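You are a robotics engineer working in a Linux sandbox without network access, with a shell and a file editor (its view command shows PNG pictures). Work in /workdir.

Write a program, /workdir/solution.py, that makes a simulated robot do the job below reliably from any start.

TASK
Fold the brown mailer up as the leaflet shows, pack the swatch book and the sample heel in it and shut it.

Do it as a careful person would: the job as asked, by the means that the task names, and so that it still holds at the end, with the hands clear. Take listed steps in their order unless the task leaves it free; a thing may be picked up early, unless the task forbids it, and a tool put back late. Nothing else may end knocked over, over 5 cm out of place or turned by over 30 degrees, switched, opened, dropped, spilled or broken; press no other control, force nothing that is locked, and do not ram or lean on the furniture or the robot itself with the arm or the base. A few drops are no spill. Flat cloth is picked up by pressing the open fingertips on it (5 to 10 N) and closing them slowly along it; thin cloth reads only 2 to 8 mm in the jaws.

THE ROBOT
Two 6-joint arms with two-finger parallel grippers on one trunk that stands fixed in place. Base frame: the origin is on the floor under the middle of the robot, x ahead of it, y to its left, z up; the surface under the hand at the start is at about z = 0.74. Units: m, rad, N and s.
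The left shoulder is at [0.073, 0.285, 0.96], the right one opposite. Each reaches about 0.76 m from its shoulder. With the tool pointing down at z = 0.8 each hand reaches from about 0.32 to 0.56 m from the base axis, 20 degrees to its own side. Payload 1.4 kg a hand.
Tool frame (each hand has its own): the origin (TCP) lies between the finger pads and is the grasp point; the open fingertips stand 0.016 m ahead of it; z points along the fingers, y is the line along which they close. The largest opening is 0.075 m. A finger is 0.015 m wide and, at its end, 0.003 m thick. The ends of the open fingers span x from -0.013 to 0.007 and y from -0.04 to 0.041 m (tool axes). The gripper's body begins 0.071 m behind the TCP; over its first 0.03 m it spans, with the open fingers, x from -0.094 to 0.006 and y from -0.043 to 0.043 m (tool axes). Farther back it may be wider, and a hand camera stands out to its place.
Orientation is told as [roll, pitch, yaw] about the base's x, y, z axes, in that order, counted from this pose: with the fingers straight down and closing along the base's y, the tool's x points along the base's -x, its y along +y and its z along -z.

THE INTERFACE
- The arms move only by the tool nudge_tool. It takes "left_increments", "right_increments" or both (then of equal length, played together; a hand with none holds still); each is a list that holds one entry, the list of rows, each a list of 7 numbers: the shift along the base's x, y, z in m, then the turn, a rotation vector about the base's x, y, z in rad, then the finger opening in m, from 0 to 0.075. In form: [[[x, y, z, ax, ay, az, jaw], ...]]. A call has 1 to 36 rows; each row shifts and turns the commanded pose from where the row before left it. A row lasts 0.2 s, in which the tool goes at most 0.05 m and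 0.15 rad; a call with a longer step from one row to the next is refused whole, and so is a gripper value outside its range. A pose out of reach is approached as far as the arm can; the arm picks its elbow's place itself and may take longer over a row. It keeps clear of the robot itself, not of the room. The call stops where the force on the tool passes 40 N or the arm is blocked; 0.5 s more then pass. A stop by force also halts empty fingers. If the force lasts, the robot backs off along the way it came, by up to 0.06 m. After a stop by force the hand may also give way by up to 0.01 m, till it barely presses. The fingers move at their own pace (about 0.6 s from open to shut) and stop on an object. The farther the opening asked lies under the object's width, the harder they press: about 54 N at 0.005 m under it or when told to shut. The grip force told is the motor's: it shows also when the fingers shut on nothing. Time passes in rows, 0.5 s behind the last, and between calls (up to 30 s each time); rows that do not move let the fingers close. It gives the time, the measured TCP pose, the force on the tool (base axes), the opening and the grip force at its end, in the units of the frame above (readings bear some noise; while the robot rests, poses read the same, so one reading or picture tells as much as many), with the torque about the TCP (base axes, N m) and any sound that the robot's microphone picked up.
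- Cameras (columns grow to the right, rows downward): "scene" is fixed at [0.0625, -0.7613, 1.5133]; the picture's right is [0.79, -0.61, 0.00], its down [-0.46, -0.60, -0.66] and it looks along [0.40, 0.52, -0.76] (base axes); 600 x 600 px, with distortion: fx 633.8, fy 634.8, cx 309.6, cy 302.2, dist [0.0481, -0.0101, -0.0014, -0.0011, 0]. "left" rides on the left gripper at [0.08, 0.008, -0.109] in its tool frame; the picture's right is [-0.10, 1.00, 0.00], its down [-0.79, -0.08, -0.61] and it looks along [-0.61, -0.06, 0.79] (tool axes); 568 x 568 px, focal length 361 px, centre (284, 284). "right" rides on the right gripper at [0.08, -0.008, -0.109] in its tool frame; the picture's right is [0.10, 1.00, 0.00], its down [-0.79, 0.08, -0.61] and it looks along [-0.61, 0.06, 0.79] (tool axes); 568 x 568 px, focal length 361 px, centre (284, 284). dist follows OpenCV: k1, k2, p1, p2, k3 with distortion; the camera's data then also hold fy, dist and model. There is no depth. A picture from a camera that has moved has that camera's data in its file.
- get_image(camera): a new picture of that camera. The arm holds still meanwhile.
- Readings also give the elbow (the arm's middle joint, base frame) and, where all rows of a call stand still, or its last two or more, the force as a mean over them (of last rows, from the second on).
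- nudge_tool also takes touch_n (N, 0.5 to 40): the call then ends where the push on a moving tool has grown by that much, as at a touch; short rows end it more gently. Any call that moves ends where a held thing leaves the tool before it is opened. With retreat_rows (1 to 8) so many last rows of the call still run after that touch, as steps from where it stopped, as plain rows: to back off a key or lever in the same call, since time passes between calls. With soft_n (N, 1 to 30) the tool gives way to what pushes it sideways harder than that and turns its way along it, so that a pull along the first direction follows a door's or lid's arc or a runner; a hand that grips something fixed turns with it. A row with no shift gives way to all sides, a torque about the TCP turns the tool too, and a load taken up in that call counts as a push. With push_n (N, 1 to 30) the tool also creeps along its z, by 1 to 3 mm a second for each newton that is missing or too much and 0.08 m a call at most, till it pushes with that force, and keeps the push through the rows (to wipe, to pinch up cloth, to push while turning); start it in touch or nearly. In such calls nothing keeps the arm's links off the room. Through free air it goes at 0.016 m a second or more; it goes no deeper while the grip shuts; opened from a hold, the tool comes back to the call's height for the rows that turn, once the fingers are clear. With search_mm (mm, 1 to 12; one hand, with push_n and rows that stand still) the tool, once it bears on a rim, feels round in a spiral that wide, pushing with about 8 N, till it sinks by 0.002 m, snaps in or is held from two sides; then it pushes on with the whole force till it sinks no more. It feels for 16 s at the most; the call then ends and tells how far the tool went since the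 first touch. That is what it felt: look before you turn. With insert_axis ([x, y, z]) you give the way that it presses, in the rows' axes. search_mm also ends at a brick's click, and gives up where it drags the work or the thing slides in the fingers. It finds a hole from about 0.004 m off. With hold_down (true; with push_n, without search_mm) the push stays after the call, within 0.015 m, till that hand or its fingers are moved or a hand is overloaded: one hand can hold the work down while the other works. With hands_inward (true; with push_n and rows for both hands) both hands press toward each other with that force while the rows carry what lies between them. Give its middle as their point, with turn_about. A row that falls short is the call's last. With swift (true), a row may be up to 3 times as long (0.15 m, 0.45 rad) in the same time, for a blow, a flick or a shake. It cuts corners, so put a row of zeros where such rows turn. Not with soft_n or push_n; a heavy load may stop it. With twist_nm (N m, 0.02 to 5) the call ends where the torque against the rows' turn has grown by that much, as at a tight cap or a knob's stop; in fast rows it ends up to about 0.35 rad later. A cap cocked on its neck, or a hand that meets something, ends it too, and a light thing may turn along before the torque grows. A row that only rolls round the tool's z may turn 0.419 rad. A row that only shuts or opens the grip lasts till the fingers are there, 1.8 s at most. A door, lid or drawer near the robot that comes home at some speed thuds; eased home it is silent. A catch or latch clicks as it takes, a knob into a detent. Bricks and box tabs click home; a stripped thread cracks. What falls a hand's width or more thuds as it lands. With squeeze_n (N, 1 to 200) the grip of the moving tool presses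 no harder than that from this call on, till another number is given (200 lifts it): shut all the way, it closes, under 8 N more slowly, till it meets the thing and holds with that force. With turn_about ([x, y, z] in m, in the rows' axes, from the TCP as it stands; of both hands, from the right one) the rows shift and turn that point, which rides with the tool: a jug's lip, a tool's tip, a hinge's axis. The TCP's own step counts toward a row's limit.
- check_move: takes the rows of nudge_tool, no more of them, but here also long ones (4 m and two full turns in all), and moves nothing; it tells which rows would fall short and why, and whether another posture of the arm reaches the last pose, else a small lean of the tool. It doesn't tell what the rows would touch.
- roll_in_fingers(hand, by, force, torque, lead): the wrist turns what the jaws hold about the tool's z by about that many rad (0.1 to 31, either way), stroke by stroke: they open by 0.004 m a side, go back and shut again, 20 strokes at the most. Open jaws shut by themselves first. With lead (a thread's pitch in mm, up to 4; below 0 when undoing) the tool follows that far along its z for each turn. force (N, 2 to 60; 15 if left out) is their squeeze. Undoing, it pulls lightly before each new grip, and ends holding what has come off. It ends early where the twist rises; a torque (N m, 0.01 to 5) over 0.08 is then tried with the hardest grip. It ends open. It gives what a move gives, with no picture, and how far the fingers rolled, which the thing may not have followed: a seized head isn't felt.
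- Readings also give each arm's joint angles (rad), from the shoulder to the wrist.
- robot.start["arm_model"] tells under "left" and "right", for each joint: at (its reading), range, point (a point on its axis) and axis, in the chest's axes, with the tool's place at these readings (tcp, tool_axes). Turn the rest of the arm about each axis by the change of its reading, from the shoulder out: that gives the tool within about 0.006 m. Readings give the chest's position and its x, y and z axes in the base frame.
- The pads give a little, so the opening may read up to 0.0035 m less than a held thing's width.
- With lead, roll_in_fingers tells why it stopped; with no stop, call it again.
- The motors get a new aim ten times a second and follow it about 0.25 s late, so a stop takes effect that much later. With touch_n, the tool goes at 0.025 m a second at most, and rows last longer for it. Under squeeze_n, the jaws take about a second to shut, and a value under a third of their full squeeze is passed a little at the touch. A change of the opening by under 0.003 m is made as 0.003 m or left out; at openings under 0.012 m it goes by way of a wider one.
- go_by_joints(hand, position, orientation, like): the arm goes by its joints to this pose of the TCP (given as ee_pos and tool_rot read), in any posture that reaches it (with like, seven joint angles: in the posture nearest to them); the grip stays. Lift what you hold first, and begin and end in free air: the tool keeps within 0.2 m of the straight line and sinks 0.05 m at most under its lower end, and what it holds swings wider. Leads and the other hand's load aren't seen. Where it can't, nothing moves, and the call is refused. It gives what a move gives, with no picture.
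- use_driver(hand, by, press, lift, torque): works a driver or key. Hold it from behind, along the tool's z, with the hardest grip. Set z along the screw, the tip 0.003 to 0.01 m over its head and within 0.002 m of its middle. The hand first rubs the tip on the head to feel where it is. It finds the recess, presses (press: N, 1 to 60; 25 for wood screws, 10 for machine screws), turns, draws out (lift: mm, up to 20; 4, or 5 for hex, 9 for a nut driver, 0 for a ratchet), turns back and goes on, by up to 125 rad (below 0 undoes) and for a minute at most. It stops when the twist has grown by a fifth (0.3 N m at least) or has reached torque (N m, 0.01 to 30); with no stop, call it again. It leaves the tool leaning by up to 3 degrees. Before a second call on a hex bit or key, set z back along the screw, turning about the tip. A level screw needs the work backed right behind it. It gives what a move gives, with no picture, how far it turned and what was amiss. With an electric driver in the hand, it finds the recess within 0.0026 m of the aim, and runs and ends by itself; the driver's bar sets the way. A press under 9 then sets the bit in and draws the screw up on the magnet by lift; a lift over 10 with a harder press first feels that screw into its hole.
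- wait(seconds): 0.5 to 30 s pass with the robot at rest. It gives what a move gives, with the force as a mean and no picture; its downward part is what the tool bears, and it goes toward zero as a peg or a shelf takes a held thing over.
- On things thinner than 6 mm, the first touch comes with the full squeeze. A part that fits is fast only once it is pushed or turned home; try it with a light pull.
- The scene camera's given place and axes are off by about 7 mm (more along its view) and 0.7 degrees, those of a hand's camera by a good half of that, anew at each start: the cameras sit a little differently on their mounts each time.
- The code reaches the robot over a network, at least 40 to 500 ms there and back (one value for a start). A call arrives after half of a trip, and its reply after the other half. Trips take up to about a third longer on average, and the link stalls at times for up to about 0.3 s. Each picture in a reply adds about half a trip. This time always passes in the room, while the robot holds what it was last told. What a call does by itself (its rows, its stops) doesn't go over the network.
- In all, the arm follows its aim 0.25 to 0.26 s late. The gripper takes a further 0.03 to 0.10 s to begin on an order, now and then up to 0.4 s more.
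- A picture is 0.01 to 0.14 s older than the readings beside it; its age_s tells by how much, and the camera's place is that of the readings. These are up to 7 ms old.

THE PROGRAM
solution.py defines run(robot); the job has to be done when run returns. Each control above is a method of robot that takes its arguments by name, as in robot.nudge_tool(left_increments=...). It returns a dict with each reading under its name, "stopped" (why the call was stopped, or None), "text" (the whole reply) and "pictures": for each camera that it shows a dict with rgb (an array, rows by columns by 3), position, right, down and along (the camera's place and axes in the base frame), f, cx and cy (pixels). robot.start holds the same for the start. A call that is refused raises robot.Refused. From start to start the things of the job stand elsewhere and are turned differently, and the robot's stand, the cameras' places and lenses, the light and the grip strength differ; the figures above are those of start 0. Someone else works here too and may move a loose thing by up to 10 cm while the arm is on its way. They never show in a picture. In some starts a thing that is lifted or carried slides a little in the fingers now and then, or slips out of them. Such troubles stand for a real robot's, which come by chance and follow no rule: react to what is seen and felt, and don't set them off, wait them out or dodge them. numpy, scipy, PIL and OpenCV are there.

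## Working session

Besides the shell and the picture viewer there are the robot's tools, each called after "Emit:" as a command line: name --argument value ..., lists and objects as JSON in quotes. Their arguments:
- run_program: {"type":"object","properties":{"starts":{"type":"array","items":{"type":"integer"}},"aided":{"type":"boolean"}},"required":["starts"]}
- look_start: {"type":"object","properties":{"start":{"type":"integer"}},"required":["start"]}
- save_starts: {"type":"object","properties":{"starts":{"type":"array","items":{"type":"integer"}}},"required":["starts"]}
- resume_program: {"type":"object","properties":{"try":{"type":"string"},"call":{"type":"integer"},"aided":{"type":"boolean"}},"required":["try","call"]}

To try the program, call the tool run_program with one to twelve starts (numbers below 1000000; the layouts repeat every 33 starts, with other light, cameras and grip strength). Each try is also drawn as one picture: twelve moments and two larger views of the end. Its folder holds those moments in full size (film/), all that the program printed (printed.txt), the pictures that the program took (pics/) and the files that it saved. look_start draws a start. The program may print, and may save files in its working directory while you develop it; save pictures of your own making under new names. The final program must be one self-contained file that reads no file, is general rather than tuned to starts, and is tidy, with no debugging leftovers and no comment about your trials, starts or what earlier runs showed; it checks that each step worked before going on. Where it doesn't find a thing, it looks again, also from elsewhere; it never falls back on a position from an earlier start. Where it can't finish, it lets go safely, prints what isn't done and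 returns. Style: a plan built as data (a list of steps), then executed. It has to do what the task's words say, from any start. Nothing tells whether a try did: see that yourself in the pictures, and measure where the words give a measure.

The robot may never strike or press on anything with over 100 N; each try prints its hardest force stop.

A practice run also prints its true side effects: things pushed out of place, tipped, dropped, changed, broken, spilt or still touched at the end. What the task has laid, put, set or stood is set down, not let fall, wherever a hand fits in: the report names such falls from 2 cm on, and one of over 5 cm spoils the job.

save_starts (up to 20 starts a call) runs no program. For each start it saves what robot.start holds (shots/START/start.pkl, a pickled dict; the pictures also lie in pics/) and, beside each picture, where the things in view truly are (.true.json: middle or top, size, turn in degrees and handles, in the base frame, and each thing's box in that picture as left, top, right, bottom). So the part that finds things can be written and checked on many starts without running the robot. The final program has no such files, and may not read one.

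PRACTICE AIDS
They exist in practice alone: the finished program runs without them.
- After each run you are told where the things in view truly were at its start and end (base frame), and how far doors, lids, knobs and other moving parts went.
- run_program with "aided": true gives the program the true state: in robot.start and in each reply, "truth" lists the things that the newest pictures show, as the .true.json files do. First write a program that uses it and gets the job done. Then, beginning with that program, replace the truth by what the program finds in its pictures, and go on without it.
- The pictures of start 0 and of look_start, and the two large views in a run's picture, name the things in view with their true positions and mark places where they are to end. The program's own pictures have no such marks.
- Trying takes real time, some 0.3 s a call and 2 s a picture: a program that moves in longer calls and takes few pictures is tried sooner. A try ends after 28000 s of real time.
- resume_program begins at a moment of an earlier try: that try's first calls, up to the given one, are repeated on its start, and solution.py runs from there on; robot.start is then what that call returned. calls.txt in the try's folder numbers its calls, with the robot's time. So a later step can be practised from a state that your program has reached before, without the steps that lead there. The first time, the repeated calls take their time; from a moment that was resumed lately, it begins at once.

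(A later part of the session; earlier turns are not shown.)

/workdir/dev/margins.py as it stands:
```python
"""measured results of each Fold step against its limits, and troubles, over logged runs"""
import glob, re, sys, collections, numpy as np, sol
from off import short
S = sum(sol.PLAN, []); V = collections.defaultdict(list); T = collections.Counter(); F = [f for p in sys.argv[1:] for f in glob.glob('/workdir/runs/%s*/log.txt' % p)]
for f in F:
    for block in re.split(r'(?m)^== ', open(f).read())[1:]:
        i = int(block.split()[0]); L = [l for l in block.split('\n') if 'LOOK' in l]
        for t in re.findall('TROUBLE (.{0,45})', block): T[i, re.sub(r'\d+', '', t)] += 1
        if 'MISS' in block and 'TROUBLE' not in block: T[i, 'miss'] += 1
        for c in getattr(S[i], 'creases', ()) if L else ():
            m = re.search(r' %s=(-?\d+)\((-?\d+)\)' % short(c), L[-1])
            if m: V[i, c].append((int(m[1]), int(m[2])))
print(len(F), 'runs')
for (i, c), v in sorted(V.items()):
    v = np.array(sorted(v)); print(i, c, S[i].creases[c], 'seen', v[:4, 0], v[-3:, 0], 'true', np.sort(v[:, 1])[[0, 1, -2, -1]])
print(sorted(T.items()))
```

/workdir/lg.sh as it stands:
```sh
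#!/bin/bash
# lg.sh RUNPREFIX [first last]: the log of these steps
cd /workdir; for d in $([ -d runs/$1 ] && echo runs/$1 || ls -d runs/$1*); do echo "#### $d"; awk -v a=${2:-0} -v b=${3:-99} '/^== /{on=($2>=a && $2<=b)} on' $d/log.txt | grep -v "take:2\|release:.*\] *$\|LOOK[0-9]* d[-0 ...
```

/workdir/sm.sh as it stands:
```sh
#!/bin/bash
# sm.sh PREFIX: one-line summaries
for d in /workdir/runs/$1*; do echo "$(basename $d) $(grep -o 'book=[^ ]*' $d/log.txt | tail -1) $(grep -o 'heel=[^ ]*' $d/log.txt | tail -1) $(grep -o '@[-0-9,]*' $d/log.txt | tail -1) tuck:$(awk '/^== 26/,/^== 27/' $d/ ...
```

Emit:
run_program --starts '[30,129,18,23,7,2,103,14]' --aided true

```text
start 30: the program ran to its end; ended at 1078 s after 562 calls; force stops 0; side effects: none; picture: runs/108_start30/film.png
truly, at the start (base frame, m): brown mailer middle [0.359, -0.229, 0.741], turned -122.0 degrees; swatch book middle [0.412, 0.152, 0.748], turned 141.0 degrees; brown mailer inside top [0.362, -0.232, 0.743], turned -122.0 degrees; sample heel middle [0.351, -0.558, 0.748], turned 10.0 degrees; brown mailer left front ear middle [0.347, -0.071, 0.741], turned to -0.0 degrees (shut 90.0, open 0.0); brown mailer left wall top middle [0.449, -0.085, 0.741], turned to 0.0 degrees (shut 90.0, open 0.0); brown mailer front wall middle [0.278, -0.179, 0.741], turned to 0.0 degrees (shut 90.0, open 0.0); brown mailer left outer wall middle [0.43, -0.115, 0.741], turned to 0.0 degrees (shut 90.0, open 0.0); brown mailer left inner wall middle [0.467, -0.056, 0.741], turned to 0.0 degrees (shut 90.0, open 0.0); brown mailer right inner wall middle [0.251, -0.403, 0.741], turned to 0.0 degrees (shut 90.0, open 0.0); brown mailer right wall top middle [0.269, -0.374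, 0.741], turned to 0.0 degrees (shut 90.0, open 0.0); brown mailer left back ear middle [0.507, -0.17, 0.741], turned to 0.0 degrees (shut 90.0, open 0.0); brown mailer right outer wall middle [0.288, -0.344, 0.741], turned to 0.0 degrees (shut 90.0, open 0.0); brown mailer right back ear middle [0.371, -0.388, 0.741], turned to 0.0 degrees (shut 90.0, open 0.0); brown mailer right front ear middle [0.211, -0.289, 0.741], turned to -0.0 degrees (shut 90.0, open 0.0); brown mailer back wall middle [0.44, -0.28, 0.741], turned to -0.0 degrees (shut 90.0, open 0.0)
truly, at the end (base frame, m): brown mailer right wall top middle [0.425, -0.113, 0.804], turned to 90.5 degrees (shut 90.0, open 0.0); brown mailer left wall top middle [0.43, 0.087, 0.804], turned to 91.7 degrees (shut 90.0, open 0.0); brown mailer right outer wall middle [0.425, -0.117, 0.773], turned to 89.6 degrees (shut 90.0, open 0.0); brown mailer right lid wing middle [0.425, -0.105, 0.779], turned to 89.1 degrees (shut 90.0, open 0.0); brown mailer left outer wall middle [0.43, 0.09, 0.773], turned to 89.6 degrees (shut 90.0, open 0.0); brown mailer left lid wing middle [0.43, 0.079, 0.779], turned to 89.0 degrees (shut 90.0, open 0.0); brown mailer lid middle [0.428, -0.013, 0.802], turned to 90.9 degrees (shut 90.0, open 0.0); brown mailer front wall middle [0.363, -0.012, 0.773], turned to 89.2 degrees (shut 90.0, open 0.0); brown mailer tuck flap middle [0.366, -0.012, 0.772], turned to 88.7 degrees (shut 90.0, open 0.0); orange t-shirt middle [0.633, 0.291, 0.781], its own corners (two of the hem, then the upper outer ends) [[0.625, 0.387, 0.744], [0.652, 0.283, 0.742], [0.502, 0.372, 0.752], [0.692, 0.362, 0.741]], the middle of its top edge [0.601, 0.182, 0.744], 12% lying open; brown mailer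 back wall middle [0.491, -0.014, 0.773], turned to 91.2 degrees (shut 90.0, open 0.0); red reject tray middle [0.63, 0.505, 0.755], turned -90.0 degrees
truly, parts that move: brown mailer left front ear turns from 90 (shut) to 0 (open) degrees: -0 at the start, -4.7 to 155.3 on the way, 89.6 at the end; brown mailer left wall top turns from 90 (shut) to 0 (open) degrees: 0 at the start, 0 to 98.2 on the way, 91.7 at the end; brown mailer front wall turns from 90 (shut) to 0 (open) degrees: 0 at the start, 0 to 137 on the way, 89.2 at the end; brown mailer left outer wall turns from 90 (shut) to 0 (open) degrees: 0 at the start, 0 to 90.4 on the way, 89.6 at the end; brown mailer left inner wall turns from 90 (shut) to 0 (open) degrees: 0 at the start, 0 to 106.7 on the way, 87.6 at the end; brown mailer right inner wall turns from 90 (shut) to 0 (open) degrees: 0 at the start, 0 to 104.3 on the way, 88.8 at the end; brown mailer right wall top turns from 90 (shut) to 0 (open) degrees: 0 at the start, 0 to 99.1 on the way, 90.5 at the end; brown mailer left back ear turns from 90 (shut) to 0 (open) degrees: 0 at the start, -68.8 to 155.6 on the way, 89.6 at the end
  STOP stopped in row 3 (right hand): the held thing left the tool; the commanded pose is now the measured one
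DONE
END #562 back=91 flap=89 front=89 lbe=90 lfe=90 li=88 lo=90 lt=92 lw=89 lid=91 rbe=90 rfe=90 ri=89 ro=90 rt=90 rw=89

start 129: the program ran to its end; ended at 1311 s after 575 calls; force stops 0; side effects: none; picture: runs/108_start129/film.png
truly, at the start (base frame, m): brown mailer middle [0.359, -0.229, 0.741], turned -122.0 degrees; swatch book middle [0.412, 0.152, 0.748], turned 141.0 degrees; brown mailer inside top [0.362, -0.232, 0.743], turned -122.0 degrees; sample heel middle [0.351, -0.558, 0.748], turned 10.0 degrees; brown mailer left front ear middle [0.347, -0.071, 0.741], turned to -0.0 degrees (shut 90.0, open 0.0); brown mailer left wall top middle [0.449, -0.085, 0.741], turned to 0.0 degrees (shut 90.0, open 0.0); brown mailer left inner wall middle [0.467, -0.056, 0.741], turned to 0.0 degrees (shut 90.0, open 0.0); brown mailer front wall middle [0.278, -0.179, 0.741], turned to 0.0 degrees (shut 90.0, open 0.0); brown mailer left outer wall middle [0.43, -0.115, 0.741], turned to 0.0 degrees (shut 90.0, open 0.0); brown mailer right inner wall middle [0.251, -0.403, 0.741], turned to 0.0 degrees (shut 90.0, open 0.0); brown mailer right wall top middle [0.269, -0.374, 0.741], turned to 0.0 degrees (shut 90.0, open 0.0); brown mailer left back ear middle [0.507, -0.17, 0.741], turned to 0.0 degrees (shut 90.0, open 0.0); brown mailer right outer wall middle [0.288, -0.344, 0.741], turned to 0.0 degrees (shut 90.0, open 0.0); brown mailer right back ear middle [0.371, -0.388, 0.741], turned to 0.0 degrees (shut 90.0, open 0.0); brown mailer right front ear middle [0.211, -0.289, 0.741], turned to -0.0 degrees (shut 90.0, open 0.0); brown mailer back wall middle [0.44, -0.28, 0.741], turned to -0.0 degrees (shut 90.0,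 open 0.0)
truly, at the end (base frame, m): brown mailer right wall top middle [0.426, -0.113, 0.804], turned to 90.9 degrees (shut 90.0, open 0.0); brown mailer left wall top middle [0.433, 0.087, 0.804], turned to 91.3 degrees (shut 90.0, open 0.0); brown mailer right outer wall middle [0.426, -0.117, 0.773], turned to 89.6 degrees (shut 90.0, open 0.0); brown mailer right lid wing middle [0.426, -0.106, 0.779], turned to 89.1 degrees (shut 90.0, open 0.0); brown mailer right inner wall middle [0.427, -0.11, 0.773], turned to 88.5 degrees (shut 90.0, open 0.0); brown mailer left outer wall middle [0.433, 0.09, 0.773], turned to 89.6 degrees (shut 90.0, open 0.0); brown mailer left lid wing middle [0.433, 0.079, 0.779], turned to 89.1 degrees (shut 90.0, open 0.0); brown mailer left inner wall middle [0.433, 0.083, 0.773], turned to 88.0 degrees (shut 90.0, open 0.0); brown mailer lid middle [0.43, -0.013, 0.802], turned to 90.9 degrees (shut 90.0, open 0.0); orange t-shirt middle [0.633, 0.292, 0.781], its own corners (two of the hem, then the upper outer ends) [[0.625, 0.387, 0.744], [0.652, 0.283, 0.742], [0.502, 0.372, 0.752], [0.693, 0.362, 0.741]], the middle of its top edge [0.601, 0.182, 0.744], 12% lying open; brown mailer front wall middle [0.365, -0.011, 0.773], turned to 89.2 degrees (shut 90.0, open 0.0); brown mailer tuck flap middle [0.368, -0.011, 0.772], turned to 88.7 degrees (shut 90.0, open 0.0); brown mailer back wall middle [0.493, -0.015, 0.773], turned to 91.2 degrees (shut 90.0, open 0.0); red reject tray middle [0.63, 0.505, 0.755], turned -90.0 degrees
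truly, parts that move: brown mailer left front ear turns from 90 (shut) to 0 (open) degrees: -0 at the start, -4.9 to 157.7 on the way, 89.6 at the end; brown mailer left wall top turns from 90 (shut) to 0 (open) degrees: 0 at the start, 0 to 98.5 on the way, 91.3 at the end; brown mailer left inner wall turns from 90 (shut) to 0 (open) degrees: 0 at the start, 0 to 107 on the way, 88 at the end; brown mailer front wall turns from 90 (shut) to 0 (open) degrees: 0 at the start, 0 to 137.1 on the way, 89.2 at the end; brown mailer left outer wall turns from 90 (shut) to 0 (open) degrees: 0 at the start, 0 to 90.5 on the way, 89.6 at the end; brown mailer right inner wall turns from 90 (shut) to 0 (open) degrees: 0 at the start, -0.1 to 108.7 on the way, 88.5 at the end; brown mailer right wall top turns from 90 (shut) to 0 (open) degrees: 0 at the start, 0 to 98.5 on the way, 90.9 at the end; brown mailer left back ear turns from 90 (shut) to 0 (open) degrees: 0 at the start, -68.2 to 154 on the way, 89.6 at the end
  MISS 4 pry the right lid wing up
  STOP stopped in row 3 (right hand): the held thing left the tool; the commanded pose is now the measured one
  STOP stopped in row 2 (right hand): the held thing left the tool; the commanded pose is now the measured one
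DONE
END #575 back=91 flap=89 front=89 lbe=90 lfe=90 li=88 lo=90 lt=91 lw=89 lid=91 rbe=90 rfe=90 ri=88 ro=90 rt=91 rw=89

start 18: the program ran to its end; ended at 1387 s after 647 calls; force stops 0; side effects: none; picture: runs/108_start18/film.png
truly, at the start (base frame, m): brown mailer middle [0.321, -0.091, 0.741], turned -74.0 degrees; swatch book middle [0.328, 0.269, 0.748], turned -176.0 degrees; brown mailer inside top [0.325, -0.09, 0.743], turned -74.0 degrees; sample heel middle [0.285, -0.443, 0.748], turned -5.0 degrees; brown mailer right front ear middle [0.266, -0.241, 0.741], turned to -0.0 degrees (shut 90.0, open 0.0); brown mailer right wall top middle [0.367, -0.254, 0.741], turned to 0.0 degrees (shut 90.0, open 0.0); brown mailer right outer wall middle [0.358, -0.221, 0.741], turned to 0.0 degrees (shut 90.0, open 0.0); brown mailer right inner wall middle [0.377, -0.287, 0.741], turned to 0.0 degrees (shut 90.0, open 0.0); brown mailer left wall top middle [0.274, 0.072, 0.741], turned to 0.0 degrees (shut 90.0, open 0.0); brown mailer left outer wall middle [0.284, 0.039, 0.741], turned to 0.0 degrees (shut 90.0, open 0.0); brown mailer left inner wall middle [0.265, 0.105, 0.741], turned to 0.0 degrees (shut 90.0, open 0.0); brown mailer left front ear middle [0.195, 0.007, 0.741], turned to -0.0 degrees (shut 90.0, open 0.0); brown mailer left back ear middle [0.376, 0.059, 0.741], turned to 0.0 degrees (shut 90.0, open 0.0); brown mailer front wall middle [0.229, -0.117, 0.741], turned to 0.0 degrees (shut 90.0, open 0.0); brown mailer right back ear middle [0.447, -0.189, 0.741], turned to 0.0 degrees (shut 90.0, open 0.0); brown mailer back wall middle [0.413, -0.065, 0.741], turned to -0.0 degrees (shut 90.0, open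 0.0)
truly, at the end (base frame, m): brown mailer right wall top middle [0.416, -0.107, 0.804], turned to 90.7 degrees (shut 90.0, open 0.0); brown mailer left wall top middle [0.42, 0.093, 0.804], turned to 90.9 degrees (shut 90.0, open 0.0); brown mailer right outer wall middle [0.415, -0.111, 0.773], turned to 89.6 degrees (shut 90.0, open 0.0); brown mailer right lid wing middle [0.416, -0.1, 0.779], turned to 89.1 degrees (shut 90.0, open 0.0); brown mailer right inner wall middle [0.416, -0.104, 0.773], turned to 88.7 degrees (shut 90.0, open 0.0); brown mailer left outer wall middle [0.42, 0.096, 0.773], turned to 89.6 degrees (shut 90.0, open 0.0); brown mailer left lid wing middle [0.42, 0.085, 0.779], turned to 89.1 degrees (shut 90.0, open 0.0); brown mailer left inner wall middle [0.42, 0.089, 0.773], turned to 88.4 degrees (shut 90.0, open 0.0); brown mailer lid middle [0.418, -0.007, 0.802], turned to 90.9 degrees (shut 90.0, open 0.0); brown mailer front wall middle [0.354, -0.006, 0.773], turned to 89.2 degrees (shut 90.0, open 0.0); brown mailer back wall middle [0.481, -0.009, 0.773], turned to 91.2 degrees (shut 90.0, open 0.0); orange t-shirt middle [0.583, 0.393, 0.784], its own corners (two of the hem, then the upper outer ends) [[0.575, 0.487, 0.744], [0.602, 0.383, 0.742], [0.454, 0.474, 0.752], [0.642, 0.462, 0.741]], the middle of its top edge [0.551, 0.283, 0.744], 12% lying open; mailer leaflet middle [0.754, -0.048, 0.873], turned -85.0 degrees; red cloth middle [0.532, -0.577, 0.762], its own corners [[0.52, -0.591, 0.741], [0.622, -0.568, 0.741], [0.434, -0.594, 0.759], [0.426, -0.596, 0.742]], 19% lying open
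truly, parts that move: brown mailer right front ear turns from 90 (shut) to 0 (open) degrees: -0 at the start, -3.2 to 160.7 on the way, 89.6 at the end; brown mailer right wall top turns from 90 (shut) to 0 (open) degrees: 0 at the start, 0 to 98.2 on the way, 90.7 at the end; brown mailer right outer wall turns from 90 (shut) to 0 (open) degrees: 0 at the start, 0 to 90.4 on the way, 89.6 at the end; brown mailer right inner wall turns from 90 (shut) to 0 (open) degrees: 0 at the start, 0 to 109.5 on the way, 88.7 at the end; brown mailer left wall top turns from 90 (shut) to 0 (open) degrees: 0 at the start, 0 to 97.8 on the way, 90.9 at the end; brown mailer left outer wall turns from 90 (shut) to 0 (open) degrees: 0 at the start, 0 to 90.5 on the way, 89.6 at the end; brown mailer left inner wall turns from 90 (shut) to 0 (open) degrees: 0 at the start, 0 to 109.2 on the way, 88.4 at the end; brown mailer left front ear turns from 90 (shut) to 0 (open) degrees: -0 at the start, -3.2 to 162 on the way, 89.6 at the end
  MISS 4 pry the right lid wing up
  TROUBLE something holds a hand back
  MISS 7 turn the mailer square to the robot
  TROUBLE something holds a hand back
  MISS 7 turn the mailer square to the robot
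  STOP stopped in row 5 (left hand): the held thing left the tool; the commanded pose is now the measured one
  STOP stopped in row 5 (right hand): the held thing left the tool; the commanded pose is now the measured one
  STOP None row 3 (row 3: the arm would meet the robot's body; short by 0.011 m and 0.0 rad)
  TROUBLE the arm can't get there
  STOP None row 1 (row 1: the arm would meet the robot's body; short by 0.013 m and 0.0 rad)
  STOP None row 1 (row 1: the arm would meet the robot's body; short by 0.014 m and 0.0 rad)
  MISS 20 pack the sample heel
  STOP None short by 0.064 m and 0.314 rad; no clear posture reaches the last pose from here; it does with the tool turned by [0.192, 0.157, 0.087] rad about the base axe
  STOP None row 1 (row 1: joint 6 at its end (1 is at the shoulder); short by 0.249 m and 2.356 rad; another posture of the arm reaches the last pose)
  STOP None ort by 0.023 m and 0.122 rad; no clear posture reaches the last pose from here; it does with the tool turned by [-0.157, 0.209, -0.052] rad about the base axe
  STOP None row 1 (row 1: joint 6 at its end (1 is at the shoulder); short by 0.253 m and 2.374 rad; another posture of the arm reaches the last pose)
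DONE
END #647 back=91 flap=89 front=89 lbe=90 lfe=90 li=88 lo=90 lt=91 lw=89 lid=91 rbe=90 rfe=90 ri=89 ro=90 rt=91 rw=89

start 23: the program ran to its end; ended at 1226 s after 626 calls; force stops 0; side effects: none; picture: runs/108_start23/film.png
truly, at the start (base frame, m): brown mailer middle [0.294, -0.025, 0.741], turned -78.0 degrees; swatch book middle [0.347, 0.318, 0.748], turned 147.0 degrees; brown mailer inside top [0.297, -0.024, 0.743], turned -78.0 degrees; sample heel middle [0.297, -0.39, 0.748], turned -9.0 degrees; brown mailer right outer wall middle [0.321, -0.157, 0.741], turned to 0.0 degrees (shut 90.0, open 0.0); brown mailer right wall top middle [0.328, -0.191, 0.741], turned to 0.0 degrees (shut 90.0, open 0.0); brown mailer left back ear middle [0.359, 0.121, 0.741], turned to 0.0 degrees (shut 90.0, open 0.0); brown mailer left outer wall middle [0.266, 0.108, 0.741], turned to 0.0 degrees (shut 90.0, open 0.0); brown mailer right inner wall middle [0.335, -0.224, 0.741], turned to 0.0 degrees (shut 90.0, open 0.0); brown mailer right front ear middle [0.228, -0.17, 0.741], turned to -0.0 degrees (shut 90.0, open 0.0); brown mailer left wall top middle [0.259, 0.142, 0.741], turned to 0.0 degrees (shut 90.0, open 0.0); brown mailer right back ear middle [0.412, -0.131, 0.741], turned to 0.0 degrees (shut 90.0, open 0.0); brown mailer back wall middle [0.387, -0.005, 0.741], turned to -0.0 degrees (shut 90.0, open 0.0); brown mailer left inner wall middle [0.252, 0.175, 0.741], turned to 0.0 degrees (shut 90.0, open 0.0); brown mailer left lid wing middle [0.457, 0.128, 0.741], turned to 0.0 degrees (shut 90.0, open 0.0); brown mailer left front ear middle [0.175, 0.082, 0.741], turned to -0.0 degrees (shut 90.0, open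 0.0)
truly, at the end (base frame, m): brown mailer right wall top middle [0.428, -0.097, 0.804], turned to 90.6 degrees (shut 90.0, open 0.0); brown mailer left wall top middle [0.424, 0.103, 0.804], turned to 91.4 degrees (shut 90.0, open 0.0); brown mailer right outer wall middle [0.428, -0.1, 0.773], turned to 89.6 degrees (shut 90.0, open 0.0); brown mailer right lid wing middle [0.428, -0.089, 0.779], turned to 89.1 degrees (shut 90.0, open 0.0); brown mailer left outer wall middle [0.424, 0.107, 0.773], turned to 89.6 degrees (shut 90.0, open 0.0); brown mailer left lid wing middle [0.424, 0.095, 0.779], turned to 89.0 degrees (shut 90.0, open 0.0); brown mailer lid middle [0.426, 0.003, 0.802], turned to 90.9 degrees (shut 90.0, open 0.0); brown mailer front wall middle [0.361, 0.002, 0.773], turned to 89.2 degrees (shut 90.0, open 0.0); brown mailer tuck flap middle [0.364, 0.002, 0.772], turned to 88.7 degrees (shut 90.0, open 0.0); brown mailer back wall middle [0.489, 0.004, 0.773], turned to 91.2 degrees (shut 90.0, open 0.0); orange t-shirt middle [0.583, 0.443, 0.784], its own corners (two of the hem, then the upper outer ends) [[0.575, 0.537, 0.744], [0.602, 0.433, 0.742], [0.454, 0.524, 0.752], [0.642, 0.512, 0.741]], the middle of its top edge [0.551, 0.333, 0.744], 12% lying open; red cloth middle [0.532, -0.527, 0.762], its own corners [[0.52, -0.541, 0.741], [0.622, -0.518, 0.741], [0.434, -0.544, 0.759], [0.426, -0.546, 0.742]], 19% lying open; mailer leaflet middle [0.78, -0.082, 0.873], turned -78.0 degrees
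truly, parts that move: brown mailer right outer wall turns from 90 (shut) to 0 (open) degrees: 0 at the start, 0 to 90.4 on the way, 89.6 at the end; brown mailer right wall top turns from 90 (shut) to 0 (open) degrees: 0 at the start, 0 to 99.3 on the way, 90.6 at the end; brown mailer left back ear turns from 90 (shut) to 0 (open) degrees: 0 at the start, -56.9 to 144.6 on the way, 89.6 at the end; brown mailer left outer wall turns from 90 (shut) to 0 (open) degrees: 0 at the start, 0 to 90.5 on the way, 89.6 at the end; brown mailer right inner wall turns from 90 (shut) to 0 (open) degrees: 0 at the start, 0 to 108 on the way, 88.8 at the end; brown mailer right front ear turns from 90 (shut) to 0 (open) degrees: -0 at the start, -2.5 to 163.7 on the way, 89.6 at the end; brown mailer left wall top turns from 90 (shut) to 0 (open) degrees: 0 at the start, 0 to 98.1 on the way, 91.4 at the end; brown mailer right back ear turns from 90 (shut) to 0 (open) degrees: 0 at the start, -56.9 to 145.3 on the way, 89.6 at the end
  STOP stopped in row 3 (left hand): the held thing left the tool; the commanded pose is now the measured one
  TROUBLE the swatch book isn't in the fingers
  MISS 1 set the swatch book aside
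  TROUBLE something holds a hand back
  MISS 3 slide the blank within reach of both hands
  STOP None ort by 0.058 m and 0.332 rad; no clear posture reaches the last pose from here; it does with the tool turned by [-0.244, 0.401, -0.209] rad about the base axe
  STOP None row 1 (row 1: joint 6 at its end (1 is at the shoulder); short by 0.232 m and 2.321 rad; another posture of the arm reaches the last pose)
  STOP None short by 0.02 m and 0.122 rad; no clear posture reaches the last pose from here; it does with the tool turned by [-0.14, 0.209, -0.052] rad about the base axe
  STOP None row 1 (row 1: joint 6 at its end (1 is at the shoulder); short by 0.235 m and 2.339 rad; another posture of the arm reaches the last pose)
  STOP stopped in row 3 (right hand): the held thing left the tool; the commanded pose is now the measured one
DONE
END #626 back=91 flap=89 front=89 lbe=90 lfe=90 li=88 lo=90 lt=91 lw=89 lid=91 rbe=90 rfe=90 ri=89 ro=90 rt=91 rw=89

start 7: the program ran to its end; ended at 1124 s after 559 calls; force stops 0; side effects: none; picture: runs/108_start7/film.png
truly, at the start (base frame, m): brown mailer middle [0.437, -0.184, 0.741], turned -98.0 degrees; swatch book middle [0.385, 0.15, 0.748], turned 1.0 degrees; brown mailer inside top [0.441, -0.185, 0.743], turned -98.0 degrees; sample heel middle [0.412, -0.53, 0.748], turned -20.0 degrees; brown mailer left front ear middle [0.361, -0.044, 0.741], turned to -0.0 degrees (shut 90.0, open 0.0); brown mailer front wall middle [0.342, -0.171, 0.741], turned to 0.0 degrees (shut 90.0, open 0.0); brown mailer left outer wall middle [0.455, -0.051, 0.741], turned to 0.0 degrees (shut 90.0, open 0.0); brown mailer left wall top middle [0.46, -0.016, 0.741], turned to 0.0 degrees (shut 90.0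, open 0.0); brown mailer left inner wall middle [0.464, 0.018, 0.741], turned to 0.0 degrees (shut 90.0, open 0.0); brown mailer right front ear middle [0.326, -0.299, 0.741], turned to -0.0 degrees (shut 90.0, open 0.0); brown mailer left back ear middle [0.547, -0.07, 0.741], turned to 0.0 degrees (shut 90.0, open 0.0); brown mailer right inner wall middle [0.409, -0.387, 0.741], turned to 0.0 degrees (shut 90.0, open 0.0); brown mailer back wall middle [0.531, -0.197, 0.741], turned to -0.0 degrees (shut 90.0, open 0.0); brown mailer right outer wall middle [0.418, -0.318, 0.741], turned to 0.0 degrees (shut 90.0, open 0.0); brown mailer right wall top middle [0.413, -0.353, 0.741], turned to 0.0 degrees (shut 90.0, open 0.0); brown mailer right back ear middle [0.512, -0.325, 0.741], turned to 0.0 degrees (shut 90.0, open 0.0)
truly, at the end (base frame, m): brown mailer right wall top middle [0.42, -0.099, 0.804], turned to 93.4 degrees (shut 90.0, open 0.0); brown mailer left wall top middle [0.42, 0.101, 0.805], turned to 90.0 degrees (shut 90.0, open 0.0); brown mailer right outer wall middle [0.42, -0.103, 0.773], turned to 89.6 degrees (shut 90.0, open 0.0); brown mailer right lid wing middle [0.42, -0.091, 0.779], turned to 89.0 degrees (shut 90.0, open 0.0); brown mailer right inner wall middle [0.42, -0.095, 0.773], turned to 86.0 degrees (shut 90.0, open 0.0); brown mailer left outer wall middle [0.42, 0.105, 0.773], turned to 89.6 degrees (shut 90.0, open 0.0); brown mailer left lid wing middle [0.42, 0.093, 0.779], turned to 89.1 degrees (shut 90.0, open 0.0); brown mailer lid middle [0.42, 0.001, 0.802], turned to 90.9 degrees (shut 90.0, open 0.0); brown mailer front wall middle [0.356, 0.001, 0.773], turned to 89.2 degrees (shut 90.0, open 0.0); brown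 mailer back wall middle [0.483, 0.001, 0.773], turned to 91.2 degrees (shut 90.0, open 0.0); orange t-shirt middle [0.683, 0.293, 0.784], its own corners (two of the hem, then the upper outer ends) [[0.675, 0.387, 0.744], [0.702, 0.283, 0.742], [0.554, 0.374, 0.752], [0.742, 0.362, 0.741]], the middle of its top edge [0.651, 0.183, 0.744], 12% lying open
truly, parts that move: brown mailer left front ear turns from 90 (shut) to 0 (open) degrees: -0 at the start, -4.5 to 157.4 on the way, 89.6 at the end; brown mailer front wall turns from 90 (shut) to 0 (open) degrees: 0 at the start, 0 to 136.9 on the way, 89.2 at the end; brown mailer left outer wall turns from 90 (shut) to 0 (open) degrees: 0 at the start, 0 to 90.5 on the way, 89.6 at the end; brown mailer left wall top turns from 90 (shut) to 0 (open) degrees: 0 at the start, 0 to 91.5 on the way, 90 at the end; brown mailer left inner wall turns from 90 (shut) to 0 (open) degrees: 0 at the start, 0 to 111.3 on the way, 89.4 at the end; brown mailer right front ear turns from 90 (shut) to 0 (open) degrees: -0 at the start, -4.5 to 157.9 on the way, 89.6 at the end; brown mailer left back ear turns from 90 (shut) to 0 (open) degrees: 0 at the start, -27.8 to 141.8 on the way, 89.6 at the end; brown mailer right inner wall turns from 90 (shut) to 0 (open) degrees: 0 at the start, 0 to 108.8 on the way, 86 at the end
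  STOP stopped in row 4 (right hand): the held thing left the tool; the commanded pose is now the measured one
  STOP stopped in row 3 (right hand): the held thing left the tool; the commanded pose is now the measured one
DONE
END #559 back=91 flap=89 front=89 lbe=90 lfe=90 li=89 lo=90 lt=90 lw=89 lid=91 rbe=90 rfe=90 ri=86 ro=90 rt=93 rw=89

start 2: the program ran to its end; ended at 1368 s after 603 calls; force stops 0; side effects: none; picture: runs/108_start2/film.png
truly, at the start (base frame, m): brown mailer middle [0.347, -0.077, 0.741], turned -68.0 degrees; swatch book middle [0.409, 0.19, 0.748], turned -15.0 degrees; brown mailer inside top [0.351, -0.076, 0.743], turned -68.0 degrees; sample heel middle [0.323, -0.499, 0.748], turned 23.0 degrees; brown mailer right front ear middle [0.309, -0.232, 0.741], turned to -0.0 degrees (shut 90.0, open 0.0); brown mailer right wall top middle [0.412, -0.235, 0.741], turned to 0.0 degrees (shut 90.0, open 0.0); brown mailer right outer wall middle [0.398, -0.202, 0.741], turned to 0.0 degrees (shut 90.0, open 0.0); brown mailer right inner wall middle [0.425, -0.266, 0.741], turned to 0.0 degrees (shut 90.0, open 0.0); brown mailer left outer wall middle [0.296, 0.048, 0.741], turned to 0.0 degrees (shut 90.0, open 0.0); brown mailer left front ear middle [0.211, 0.006, 0.741], turned to -0.0 degrees (shut 90.0, open 0.0); brown mailer left wall top middle [0.283, 0.08, 0.741], turned to 0.0 degrees (shut 90.0, open 0.0); brown mailer left inner wall middle [0.27, 0.111, 0.741], turned to 0.0 degrees (shut 90.0, open 0.0); brown mailer front wall middle [0.259, -0.114, 0.741], turned to 0.0 degrees (shut 90.0, open 0.0); brown mailer left back ear middle [0.385, 0.077, 0.741], turned to 0.0 degrees (shut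 90.0, open 0.0); brown mailer right back ear middle [0.483, -0.161, 0.741], turned to 0.0 degrees (shut 90.0, open 0.0); brown mailer back wall middle [0.436, -0.041, 0.741], turned to -0.0 degrees (shut 90.0, open 0.0)
truly, at the end (base frame, m): brown mailer right wall top middle [0.408, -0.107, 0.804], turned to 91.9 degrees (shut 90.0, open 0.0); brown mailer left wall top middle [0.418, 0.093, 0.805], turned to 90.4 degrees (shut 90.0, open 0.0); brown mailer right outer wall middle [0.408, -0.11, 0.773], turned to 89.6 degrees (shut 90.0, open 0.0); brown mailer right lid wing middle [0.409, -0.099, 0.779], turned to 89.0 degrees (shut 90.0, open 0.0); brown mailer left outer wall middle [0.418, 0.096, 0.773], turned to 89.6 degrees (shut 90.0, open 0.0); brown mailer left lid wing middle [0.417, 0.085, 0.779], turned to 89.1 degrees (shut 90.0, open 0.0); brown mailer left inner wall middle [0.418, 0.089, 0.773], turned to 89.0 degrees (shut 90.0, open 0.0); brown mailer lid middle [0.413, -0.007, 0.802], turned to 90.9 degrees (shut 90.0, open 0.0); brown mailer front wall middle [0.349, -0.004, 0.773], turned to 89.2 degrees (shut 90.0, open 0.0); brown mailer tuck flap middle [0.352, -0.004, 0.772], turned to 88.7 degrees (shut 90.0, open 0.0); brown mailer back wall middle [0.476, -0.01, 0.773], turned to 91.2 degrees (shut 90.0, open 0.0); orange t-shirt middle [0.633, 0.343, 0.784], its own corners (two of the hem, then the upper outer ends) [[0.625, 0.437, 0.744], [0.652, 0.333, 0.742], [0.504, 0.424, 0.752], [0.692, 0.412, 0.741]], the middle of its top edge [0.601, 0.233, 0.744], 12% lying open
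truly, parts that move: brown mailer right front ear turns from 90 (shut) to 0 (open) degrees: -0 at the start, -3.9 to 159.8 on the way, 89.6 at the end; brown mailer right wall top turns from 90 (shut) to 0 (open) degrees: 0 at the start, 0 to 98.8 on the way, 91.9 at the end; brown mailer right outer wall turns from 90 (shut) to 0 (open) degrees: 0 at the start, 0 to 90.4 on the way, 89.6 at the end; brown mailer right inner wall turns from 90 (shut) to 0 (open) degrees: 0 at the start, 0 to 108.4 on the way, 87.4 at the end; brown mailer left outer wall turns from 90 (shut) to 0 (open) degrees: 0 at the start, -0.1 to 90.4 on the way, 89.6 at the end; brown mailer left front ear turns from 90 (shut) to 0 (open) degrees: -0 at the start, -3.9 to 149.1 on the way, 89.6 at the end; brown mailer left wall top turns from 90 (shut) to 0 (open) degrees: 0 at the start, 0 to 98.1 on the way, 90.4 at the end; brown mailer left inner wall turns from 90 (shut) to 0 (open) degrees: 0 at the start, 0 to 106.4 on the way, 89 at the end
  MISS 4 pry the right lid wing up
  TROUBLE something holds a hand back
  MISS 7 turn the mailer square to the robot
  STOP stopped in row 5 (left hand): the held thing left the tool; the commanded pose is now the measured one
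DONE
END #603 back=91 flap=89 front=89 lbe=90 lfe=90 li=89 lo=90 lt=90 lw=89 lid=91 rbe=90 rfe=90 ri=87 ro=90 rt=92 rw=89

start 103: the program ran to its end; ended at 1197 s after 603 calls; force stops 0; side effects: none; picture: runs/108_start103/film.png
truly, at the start (base frame, m): brown mailer middle [0.454, -0.177, 0.741], turned -54.0 degrees; swatch book middle [0.528, 0.163, 0.748], turned 100.0 degrees; brown mailer inside top [0.457, -0.175, 0.743], turned -54.0 degrees; sample heel middle [0.469, -0.51, 0.748], turned -14.0 degrees; brown mailer right front ear middle [0.452, -0.337, 0.741], turned to -0.0 degrees (shut 90.0, open 0.0); brown mailer front wall middle [0.376, -0.233, 0.741], turned to 0.0 degrees (shut 90.0, open 0.0); brown mailer right outer wall middle [0.532, -0.287, 0.741], turned to 0.0 degrees (shut 90.0, open 0.0); brown mailer right wall top middle [0.552, -0.315, 0.741], turned to 0.0 degrees (shut 90.0, open 0.0); brown mailer left front ear middle [0.302, -0.128, 0.741], turned to -0.0 degrees (shut 90.0, open 0.0); brown mailer right inner wall middle [0.572, -0.343, 0.741], turned to 0.0 degrees (shut 90.0, open 0.0); brown mailer left outer wall middle [0.375, -0.067, 0.741], turned to 0.0 degrees (shut 90.0, open 0.0); brown mailer right back ear middle [0.605, -0.227, 0.741], turned to 0.0 degrees (shut 90.0, open 0.0); brown mailer back wall middle [0.531, -0.122, 0.741], turned to -0.0 degrees (shut 90.0, open 0.0); brown mailer left wall top middle [0.355, -0.039, 0.741], turned to 0.0 degrees (shut 90.0, open 0.0); brown mailer left inner wall middle [0.335, -0.011, 0.741], turned to 0.0 degrees (shut 90.0, open 0.0); brown mailer left back ear middle [0.455, -0.018, 0.741], turned to 0.0 degrees (shut 90.0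, open 0.0)
truly, at the end (base frame, m): brown mailer right wall top middle [0.423, -0.105, 0.804], turned to 91.1 degrees (shut 90.0, open 0.0); brown mailer left wall top middle [0.422, 0.096, 0.804], turned to 91.8 degrees (shut 90.0, open 0.0); brown mailer right outer wall middle [0.423, -0.108, 0.773], turned to 89.6 degrees (shut 90.0, open 0.0); brown mailer right lid wing middle [0.423, -0.097, 0.779], turned to 89.1 degrees (shut 90.0, open 0.0); brown mailer left outer wall middle [0.422, 0.099, 0.773], turned to 89.6 degrees (shut 90.0, open 0.0); brown mailer right inner wall middle [0.423, -0.101, 0.773], turned to 88.2 degrees (shut 90.0, open 0.0); brown mailer left lid wing middle [0.422, 0.088, 0.779], turned to 89.1 degrees (shut 90.0, open 0.0); brown mailer left inner wall middle [0.422, 0.092, 0.773], turned to 87.5 degrees (shut 90.0, open 0.0); brown mailer lid middle [0.423, -0.005, 0.802], turned to 90.9 degrees (shut 90.0, open 0.0); brown mailer front wall middle [0.358, -0.005, 0.773], turned to 89.2 degrees (shut 90.0, open 0.0); brown mailer tuck flap middle [0.361, -0.005, 0.772], turned to 88.7 degrees (shut 90.0, open 0.0); brown mailer back wall middle [0.486, -0.004, 0.773], turned to 91.2 degrees (shut 90.0, open 0.0); orange t-shirt middle [0.733, 0.343, 0.784], its own corners (two of the hem, then the upper outer ends) [[0.725, 0.437, 0.744], [0.752, 0.333, 0.742], [0.604, 0.424, 0.752], [0.792, 0.412, 0.741]], the middle of its top edge [0.701, 0.233, 0.744], 12% lying open
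truly, parts that move: brown mailer right front ear turns from 90 (shut) to 0 (open) degrees: -0 at the start, -4.1 to 159.1 on the way, 89.6 at the end; brown mailer front wall turns from 90 (shut) to 0 (open) degrees: 0 at the start, 0 to 136.7 on the way, 89.2 at the end; brown mailer right outer wall turns from 90 (shut) to 0 (open) degrees: 0 at the start, 0 to 90.5 on the way, 89.6 at the end; brown mailer right wall top turns from 90 (shut) to 0 (open) degrees: 0 at the start, 0 to 98.2 on the way, 91.1 at the end; brown mailer left front ear turns from 90 (shut) to 0 (open) degrees: -0 at the start, -4.1 to 162.8 on the way, 89.6 at the end; brown mailer right inner wall turns from 90 (shut) to 0 (open) degrees: 0 at the start, 0 to 108.5 on the way, 88.2 at the end; brown mailer left outer wall turns from 90 (shut) to 0 (open) degrees: 0 at the start, 0 to 90.6 on the way, 89.6 at the end; brown mailer right back ear turns from 90 (shut) to 0 (open) degrees: 0 at the start, -56.1 to 157.6 on the way, 89.6 at the end
  TROUBLE the lid wing isn't between the fingers
  MISS 6 break the back wall's crease
  STOP stopped in row 5 (left hand): the held thing left the tool; the commanded pose is now the measured one
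  STOP stopped in row 3 (right hand): the held thing left the tool; the commanded pose is now the measured one
  STOP stopped in row 2 (right hand): the held thing left the tool; the commanded pose is now the measured one
DONE
END #603 back=91 flap=89 front=89 lbe=90 lfe=90 li=88 lo=90 lt=92 lw=89 lid=91 rbe=90 rfe=90 ri=88 ro=90 rt=91 rw=89

start 14: the program ran to its end; ended at 1169 s after 593 calls; force stops 0; side effects: none; picture: runs/108_start14/film.png
truly, at the start (base frame, m): brown mailer middle [0.399, 0.0, 0.741], turned -50.0 degrees; swatch book middle [0.244, 0.287, 0.748], turned -24.0 degrees; brown mailer inside top [0.403, 0.003, 0.743], turned -50.0 degrees; sample heel middle [0.654, -0.276, 0.748], turned 49.0 degrees; brown mailer left wall top middle [0.29, 0.13, 0.741], turned to 0.0 degrees (shut 90.0, open 0.0); brown mailer left inner wall middle [0.268, 0.156, 0.741], turned to 0.0 degrees (shut 90.0, open 0.0); brown mailer left outer wall middle [0.312, 0.104, 0.741], turned to 0.0 degrees (shut 90.0, open 0.0); brown mailer left back ear middle [0.389, 0.159, 0.741], turned to 0.0 degrees (shut 90.0, open 0.0); brown mailer left front ear middle [0.245, 0.038, 0.741], turned to -0.0 degrees (shut 90.0, open 0.0); brown mailer left lid wing middle [0.471, 0.212, 0.741], turned to 0.0 degrees (shut 90.0, open 0.0); brown mailer back wall middle [0.473, 0.062, 0.741], turned to -0.0 degrees (shut 90.0, open 0.0); brown mailer front wall middle [0.327, -0.061, 0.741], turned to 0.0 degrees (shut 90.0, open 0.0); brown mailer lid middle [0.544, 0.123, 0.741], turned to 0.0 degrees (shut 90.0, open 0.0); brown mailer right outer wall middle [0.486, -0.103, 0.741], turned to 0.0 degrees (shut 90.0, open 0.0); brown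 mailer right back ear middle [0.554, -0.037, 0.741], turned to 0.0 degrees (shut 90.0, open 0.0); brown mailer tuck flap middle [0.613, 0.181, 0.741], turned to -0.0 degrees (shut 90.0, open 0.0)
truly, at the end (base frame, m): brown mailer left wall top middle [0.415, 0.148, 0.804], turned to 91.0 degrees (shut 90.0, open 0.0); brown mailer left lid wing middle [0.415, 0.14, 0.779], turned to 89.1 degrees (shut 90.0, open 0.0); brown mailer left outer wall middle [0.415, 0.152, 0.773], turned to 89.6 degrees (shut 90.0, open 0.0); brown mailer left inner wall middle [0.415, 0.144, 0.773], turned to 88.3 degrees (shut 90.0, open 0.0); brown mailer right wall top middle [0.422, -0.052, 0.804], turned to 91.3 degrees (shut 90.0, open 0.0); brown mailer lid middle [0.419, 0.048, 0.802], turned to 90.9 degrees (shut 90.0, open 0.0); brown mailer right outer wall middle [0.422, -0.055, 0.773], turned to 89.6 degrees (shut 90.0, open 0.0); brown mailer right lid wing middle [0.421, -0.044, 0.779], turned to 89.1 degrees (shut 90.0, open 0.0); brown mailer right inner wall middle [0.422, -0.048, 0.773], turned to 88.1 degrees (shut 90.0, open 0.0); brown mailer front wall middle [0.354, 0.046, 0.773], turned to 89.2 degrees (shut 90.0, open 0.0); brown mailer back wall middle [0.482, 0.05, 0.773], turned to 91.2 degrees (shut 90.0, open 0.0); orange t-shirt middle [0.275, 0.549, 0.784], its own corners (two of the hem, then the upper outer ends) [[0.203, 0.609, 0.744], [0.296, 0.555, 0.742], [0.128, 0.515, 0.752], [0.269, 0.639, 0.741]], the middle of its top edge [0.331, 0.448, 0.744], 12% lying open
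truly, parts that move: brown mailer left wall top turns from 90 (shut) to 0 (open) degrees: 0 at the start, 0 to 98 on the way, 91 at the end; brown mailer left inner wall turns from 90 (shut) to 0 (open) degrees: 0 at the start, 0 to 98.9 on the way, 88.3 at the end; brown mailer left outer wall turns from 90 (shut) to 0 (open) degrees: 0 at the start, 0 to 90.6 on the way, 89.6 at the end; brown mailer left back ear turns from 90 (shut) to 0 (open) degrees: 0 at the start, -38.7 to 142.8 on the way, 89.6 at the end; brown mailer left front ear turns from 90 (shut) to 0 (open) degrees: -0 at the start, -3.1 to 163.7 on the way, 89.6 at the end; brown mailer left lid wing turns from 90 (shut) to 0 (open) degrees: 0 at the start, 0 to 145.2 on the way, 89.1 at the end; brown mailer back wall turns from 90 (shut) to 0 (open) degrees: -0 at the start, -0.8 to 150.7 on the way, 91.2 at the end; brown mailer front wall turns from 90 (shut) to 0 (open) degrees: 0 at the start, 0 to 136 on the way, 89.2 at the end
  STOP None  short by 0.02 m and 0.07 rad; no clear posture reaches the last pose from here; it does with the tool turned by [-0.07, 0.244, -0.035] rad about the base axe
  MISS 4 pry the right lid wing up
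  STOP stopped in row 5 (left hand): the held thing left the tool; the commanded pose is now the measured one
  STOP stopped in row 1 (left hand): the held thing left the tool; the commanded pose is now the measured one
  STOP stopped in row 3 (right hand): the held thing left the tool; the commanded pose is now the measured one
DONE
END #593 back=91 flap=89 front=89 lbe=90 lfe=90 li=88 lo=90 lt=91 lw=89 lid=91 rbe=90 rfe=90 ri=88 ro=90 rt=91 rw=89
```

```bash
cd /workdir; cp -r src src_108; ./sm.sh 108; grep -o "#[0-9]* [a-z_]*:[0-9]* .*SHIRT[0-9,]*" runs/108_*/log.txt | sed -E 's/runs.108_//; s/.log.txt//; s/(:[0-9]+) .*SHIRT/\1 SHIRT/' | head -40; cd dev; python3 margins.py 108 | cut -c1-200 | head -60
```

```text
108_start103 book=425,29,751,180,0 heel=417,-35,751,-1,0 @422,-4,0 tuck: lid=79 lid=82 miss: 6 maxF:27 tilt:62
108_start129 book=429,19,751,176,0 heel=427,-43,751,0,0 @430,-13,-2 tuck: lid=79 lid=83 miss: 4 maxF:27 tilt:59
108_start14 book=416,87,751,1,0 heel=417,22,751,5,0 @420,50,2 tuck: lid=69 lid=85 miss: 4 maxF:29 tilt:61
108_start18 book=420,30,751,179,0 heel=416,-36,751,0,0 @419,-7,-1 tuck: lid=76 lid=83 miss: 4 7 7 20 maxF:27 tilt:57
108_start2 book=416,29,751,-4,0 heel=412,-34,751,0,0 @413,-7,-3 tuck: lid=77 lid=83 miss: 4 7 maxF:27 tilt:57
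108_start23 book=423,40,751,-180,0 heel=422,-25,751,-88,0 @426,3,1 tuck: lid=69 lid=81 miss: 1 3 maxF:26 tilt:62
108_start30 book=428,18,751,177,0 heel=427,-45,751,-2,0 @428,-13,-1 tuck: lid=80 lid=86 miss: maxF:26 tilt:59
108_start7 book=422,37,751,-1,0 heel=416,-26,751,0,0 @421,1,0 tuck: lid=77 lid=84 miss: maxF:29 tilt:60
start129:#397 pick_up:7 SHIRT4,1,0,0,3,1
start30:#324 watch:4 SHIRT4,1,0,0,2,0
8 runs
4 right_wing (16, 26, 90) seen [ 5  6  9 13] [34 50 50] true [ 4  6 51 52]
5 front (12, 22, 110) seen [22 22 22 23] [23 24 25] true [21 21 23 24]
6 back (23, 36, 110) seen [ 0 27 28 29] [32 32 32] true [ 0 28 32 33]
8 front (50, 72, 110) seen [74 74 75 75] [75 75 76] true [74 74 75 75]
9 back (80, 95, 110) seen [87 91 93 94] [97 98 99] true [88 90 98 98]
9 left_back_ear (-70, -33, 20) seen [-36 -35 -35 -35] [-30 -29 -27] true [-39 -38 -19 -13]
9 right_back_ear (-70, -33, 20) seen [-37 -37 -35 -35] [-28 -18 -12] true [-39 -38 -19 -13]
10 right_front_ear (65, 88, 130) seen [88 88 88 88] [88 88 88] true [90 91 95 97]
11 right_back_ear (65, 88, 130) seen [88 88 88 88] [88 89 89] true [85 86 93 97]
12 left_front_ear (65, 88, 130) seen [88 88 88 88] [88 88 89] true [88 92 96 97]
13 left_back_ear (65, 88, 130) seen [87 88 88 88] [88 88 88] true [81 83 91 92]
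14 back (83, 88, 91) seen [87 87 87 88] [88 88 88] true [87 87 88 88]
15 left_inner (15, 24, 180) seen [19 22 23 23] [24 24 25] true [12 17 20 22]
16 left_inner (0, 90, 180) seen [90 90 90 90] [90 90 90] true [87 88 89 89]
16 left_outer (70, 90, 130) seen [87 89 89 89] [ 90  90 100] true [90 90 90 90]
16 left_top (0, 90, 180) seen [90 90 90 90] [90 90 90] true [90 90 92 92]
17 right_wing (-60, -10, -1) seen [-48 -44 -15 -13] [-7 -7 -6] true [-16 -13  -7  -4]
18 right_inner (15, 24, 180) seen [21 22 22 23] [23 24 30] true [12 15 20 21]
19 right_inner (0, 90, 180) seen [90 90 90 90] [90 90 90] true [86 87 89 89]
19 right_outer (70, 90, 130) seen [88 88 89 90] [90 90 91] true [90 90 90 90]
19 right_top (0, 90, 180) seen [90 90 90 90] [90 90 90] true [91 91 92 94]
22 flap (42, 55, 110) seen [56 58 58 60] [63 65 65] true [55 55 57 58]
23 right_wing (78, 86, 120) seen [82 82 84 84] [85 86 87] true [82 83 86 87]
24 left_wing (78, 86, 120) seen [80 83 84 86] [86 87 87] true [80 83 87 87]
26 flap (80, 102, 130) seen [102 102 102 102] [102 102 102] true [93 94 97 97]
26 lid (62, 72, 100) seen [72 73 81 81] [82 83 84] true [81 82 85 86]
27 flap (75, 90, 130) seen [90 90 90 90] [90 90 90] true [89 89 89 89]
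27 lid (86, 90, 100) seen [89 90 90 90] [90 90 90] true [91 91 91 91]
[((1, "the swatch book isn't in the fingers"), 1), ((3, 'something holds a hand back'), 1), ((4, 'miss'), 4), ((6, "the lid wing isn't between the fingers"), 1), ((7, 'something holds a hand back'), 3
```

```bash
cd /workdir; ./lg.sh 108_start18 20 20 | cut -c1-210 | head -32; ./lg.sh 108_start18 7 7 | cut -c1-230 | head -40; ./lg.sh 108_start103 6 6 | cut -c1-200 | head -14
```

```text
#### runs/108_start18
== 20 pack the sample heel (#415, 936 s)
 #425 pick_up:8 r[-196,448,64 e1,3,2 g75.0] 
 #426 SIGHT4 heel n1 last 288,-443,-1 -> 285,-442,-2 true 285,-443,-5
 #427 straddle:4 r[-190,447,39 e0,2,2 g75.0] 
  STOP None row 3 (row 3: the arm would meet the robot's body; short by 0.011 m and 0.0 rad)
 #428 straddle:4 r[-189,446,20 e1,1,13 g75.0] 
  TROUBLE the arm can't get there
  STOP None row 1 (row 1: the arm would meet the robot's body; short by 0.013 m and 0.0 rad)
  STOP None row 1 (row 1: the arm would meet the robot's body; short by 0.014 m and 0.0 rad)
 #436 LOOK47 d3,1,-1 rw=-21(-10) 
 #436 SIGHT5 heel n0 last 285,-442,-2 -> False true 285,-443,-5
 #449 SIGHT6 heel n6 last 285,-442,-2 -> 287,-444,-6 true 285,-443,-5
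  MISS 20 pack the sample heel
== 20 pack the sample heel (#449, 989 s)
  STOP None short by 0.064 m and 0.314 rad; no clear posture reaches the last pose from here; it does with the tool turned by [0.192, 0.157, 0.087] rad about the base axes)
  STOP None row 1 (row 1: joint 6 at its end (1 is at the shoulder); short by 0.249 m and 2.356 rad; another posture of the arm reaches the last pose)
  STOP None ort by 0.023 m and 0.122 rad; no clear posture reaches the last pose from here; it does with the tool turned by [-0.157, 0.209, -0.052] rad about the base axes)
  STOP None row 1 (row 1: joint 6 at its end (1 is at the shoulder); short by 0.253 m and 2.374 rad; another posture of the arm reaches the last pose)
 #457 pick_up:8 r[-193,445,63 e2,-1,1 g75.0] 
 #458 SIGHT7 heel n1 last 287,-444,-6 -> 286,-443,-3 true 285,-443,-5
 #459 straddle:4 r[-187,446,38 e0,0,1 g75.0] 
 #460 straddle:4 r[-187,446,8 e0,0,1 g75.0] 
 #461 pick_up:13 r[-188,445,7 e-1,0,0 g53.6] 
 #462 pick_up:14 r[-189,445,19 e-2,-1,-3 g53.2] heel=284,-443,760,-5,0
 #463 set_aside:3 r[-43,423,21 e0,0,-1 g53.2] heel=428,-422,763,-21,0
 #464 set_aside:5 r[-42,424,8 e0,1,1 g53.2] heel=428,-422,750,-21,0
 #465 open_a_little:2 r[-42,424,7 e1,1,0 g63.1] 
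 #466 set_aside:6 r[-46,423,93 e-2,2,-4 g63.1] 
 #467 SIGHT8 heel n1 last 430,-420,-20 -> 432,-422,-24 true 429,-422,-21
 #472 pick_up:8 r[-49,421,64 e0,0,2 g75.0] 
 #473 SIGHT9 heel n1 last 432,-422,-24 -> 431,-422,-22 true 429,-422,-21
#### runs/108_start18
== 7 turn the mailer square to the robot (#167, 347 s)
 #169 slide:11 l[-45,126,2 e-1,-2,-1] r[12,136,2 e-3,1,-1] 
 #170 slide:12 l[-36,127,2 e11,-7,-1] r[85,108,1 e-43,37,-2 r7,9,0] Fr-8,7,21=23 back=30 @368,-14,-16
  TROUBLE something holds a hand back
 #173 let_go:8 l[-55,137,65 e0,-2,-3] Fr-7,6,25=26 
 #176 let_go:8 r[93,99,3 e7,-9,2] @377,-10,-15
  MISS 7 turn the mailer square to the robot
== 7 turn the mailer square to the robot (#183, 382 s)
 #185 slide:11 l[-34,131,2 e-2,-1,-1] r[0,138,2 e-3,2,-1] 
 #186 slide:12 l[-51,131,0 e-2,-2,-3] r[29,132,1 e-30,17,-2 r3,6,0] @382,-6,-9
  TROUBLE something holds a hand back
 #189 let_go:8 l[-68,142,61 e-3,-2,-5] @389,-4,-9
 #191 watch:4 @406,2,-8
  MISS 7 turn the mailer square to the robot
== 7 turn the mailer square to the robot (#199, 416 s)
 #201 slide:11 l[-26,132,2 e-2,-2,-1] r[-7,138,2 e-2,2,-1] 
 #202 slide:12 l[-52,124,0 e2,-1,-3] r[10,142,3 e1,4,0] @406,1,-3
 #203 slide:13 l[-54,124,87 e-1,-1,-6] r[5,142,88 e-4,4,-5] 
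#### runs/108_start103
== 6 break the back wall's crease (#133, 249 s)
 #138 take:3 l[-6,65,3 e-6,3,0] 
 #142 break_crease:12 r[164,133,30 e-2,3,2 g45.0] 
 #143 break_crease:13 r[163,133,26 e-2,3,0] rw=16
  TROUBLE the lid wing isn't between the fingers
 #156 LOOK11 d4,1,-1 back=-0(0) 
  MISS 6 break the back wall's crease
== 6 break the back wall's crease (#181, 339 s)
 #187 take:3 l[-4,63,3 e-4,1,0] Fl0,1,22=22 
 #191 break_crease:12 r[200,117,32 e2,2,1 g45.9] 
 #192 break_crease:13 r[198,120,23 e0,-1,0 g2.1] rw=39
 #193 break_crease:15 r[77,113,149 e7,-12,14 g2.1 r-4,0,1] lfe=2 lo=4 back=75 lbe=-4 lid=5 rw=26 TILT4
 #194 break_crease:16 r[158,123,100 e0,0,1 g2.1] lo=1 back=39 lbe=-2 lid=0 rw=32
```

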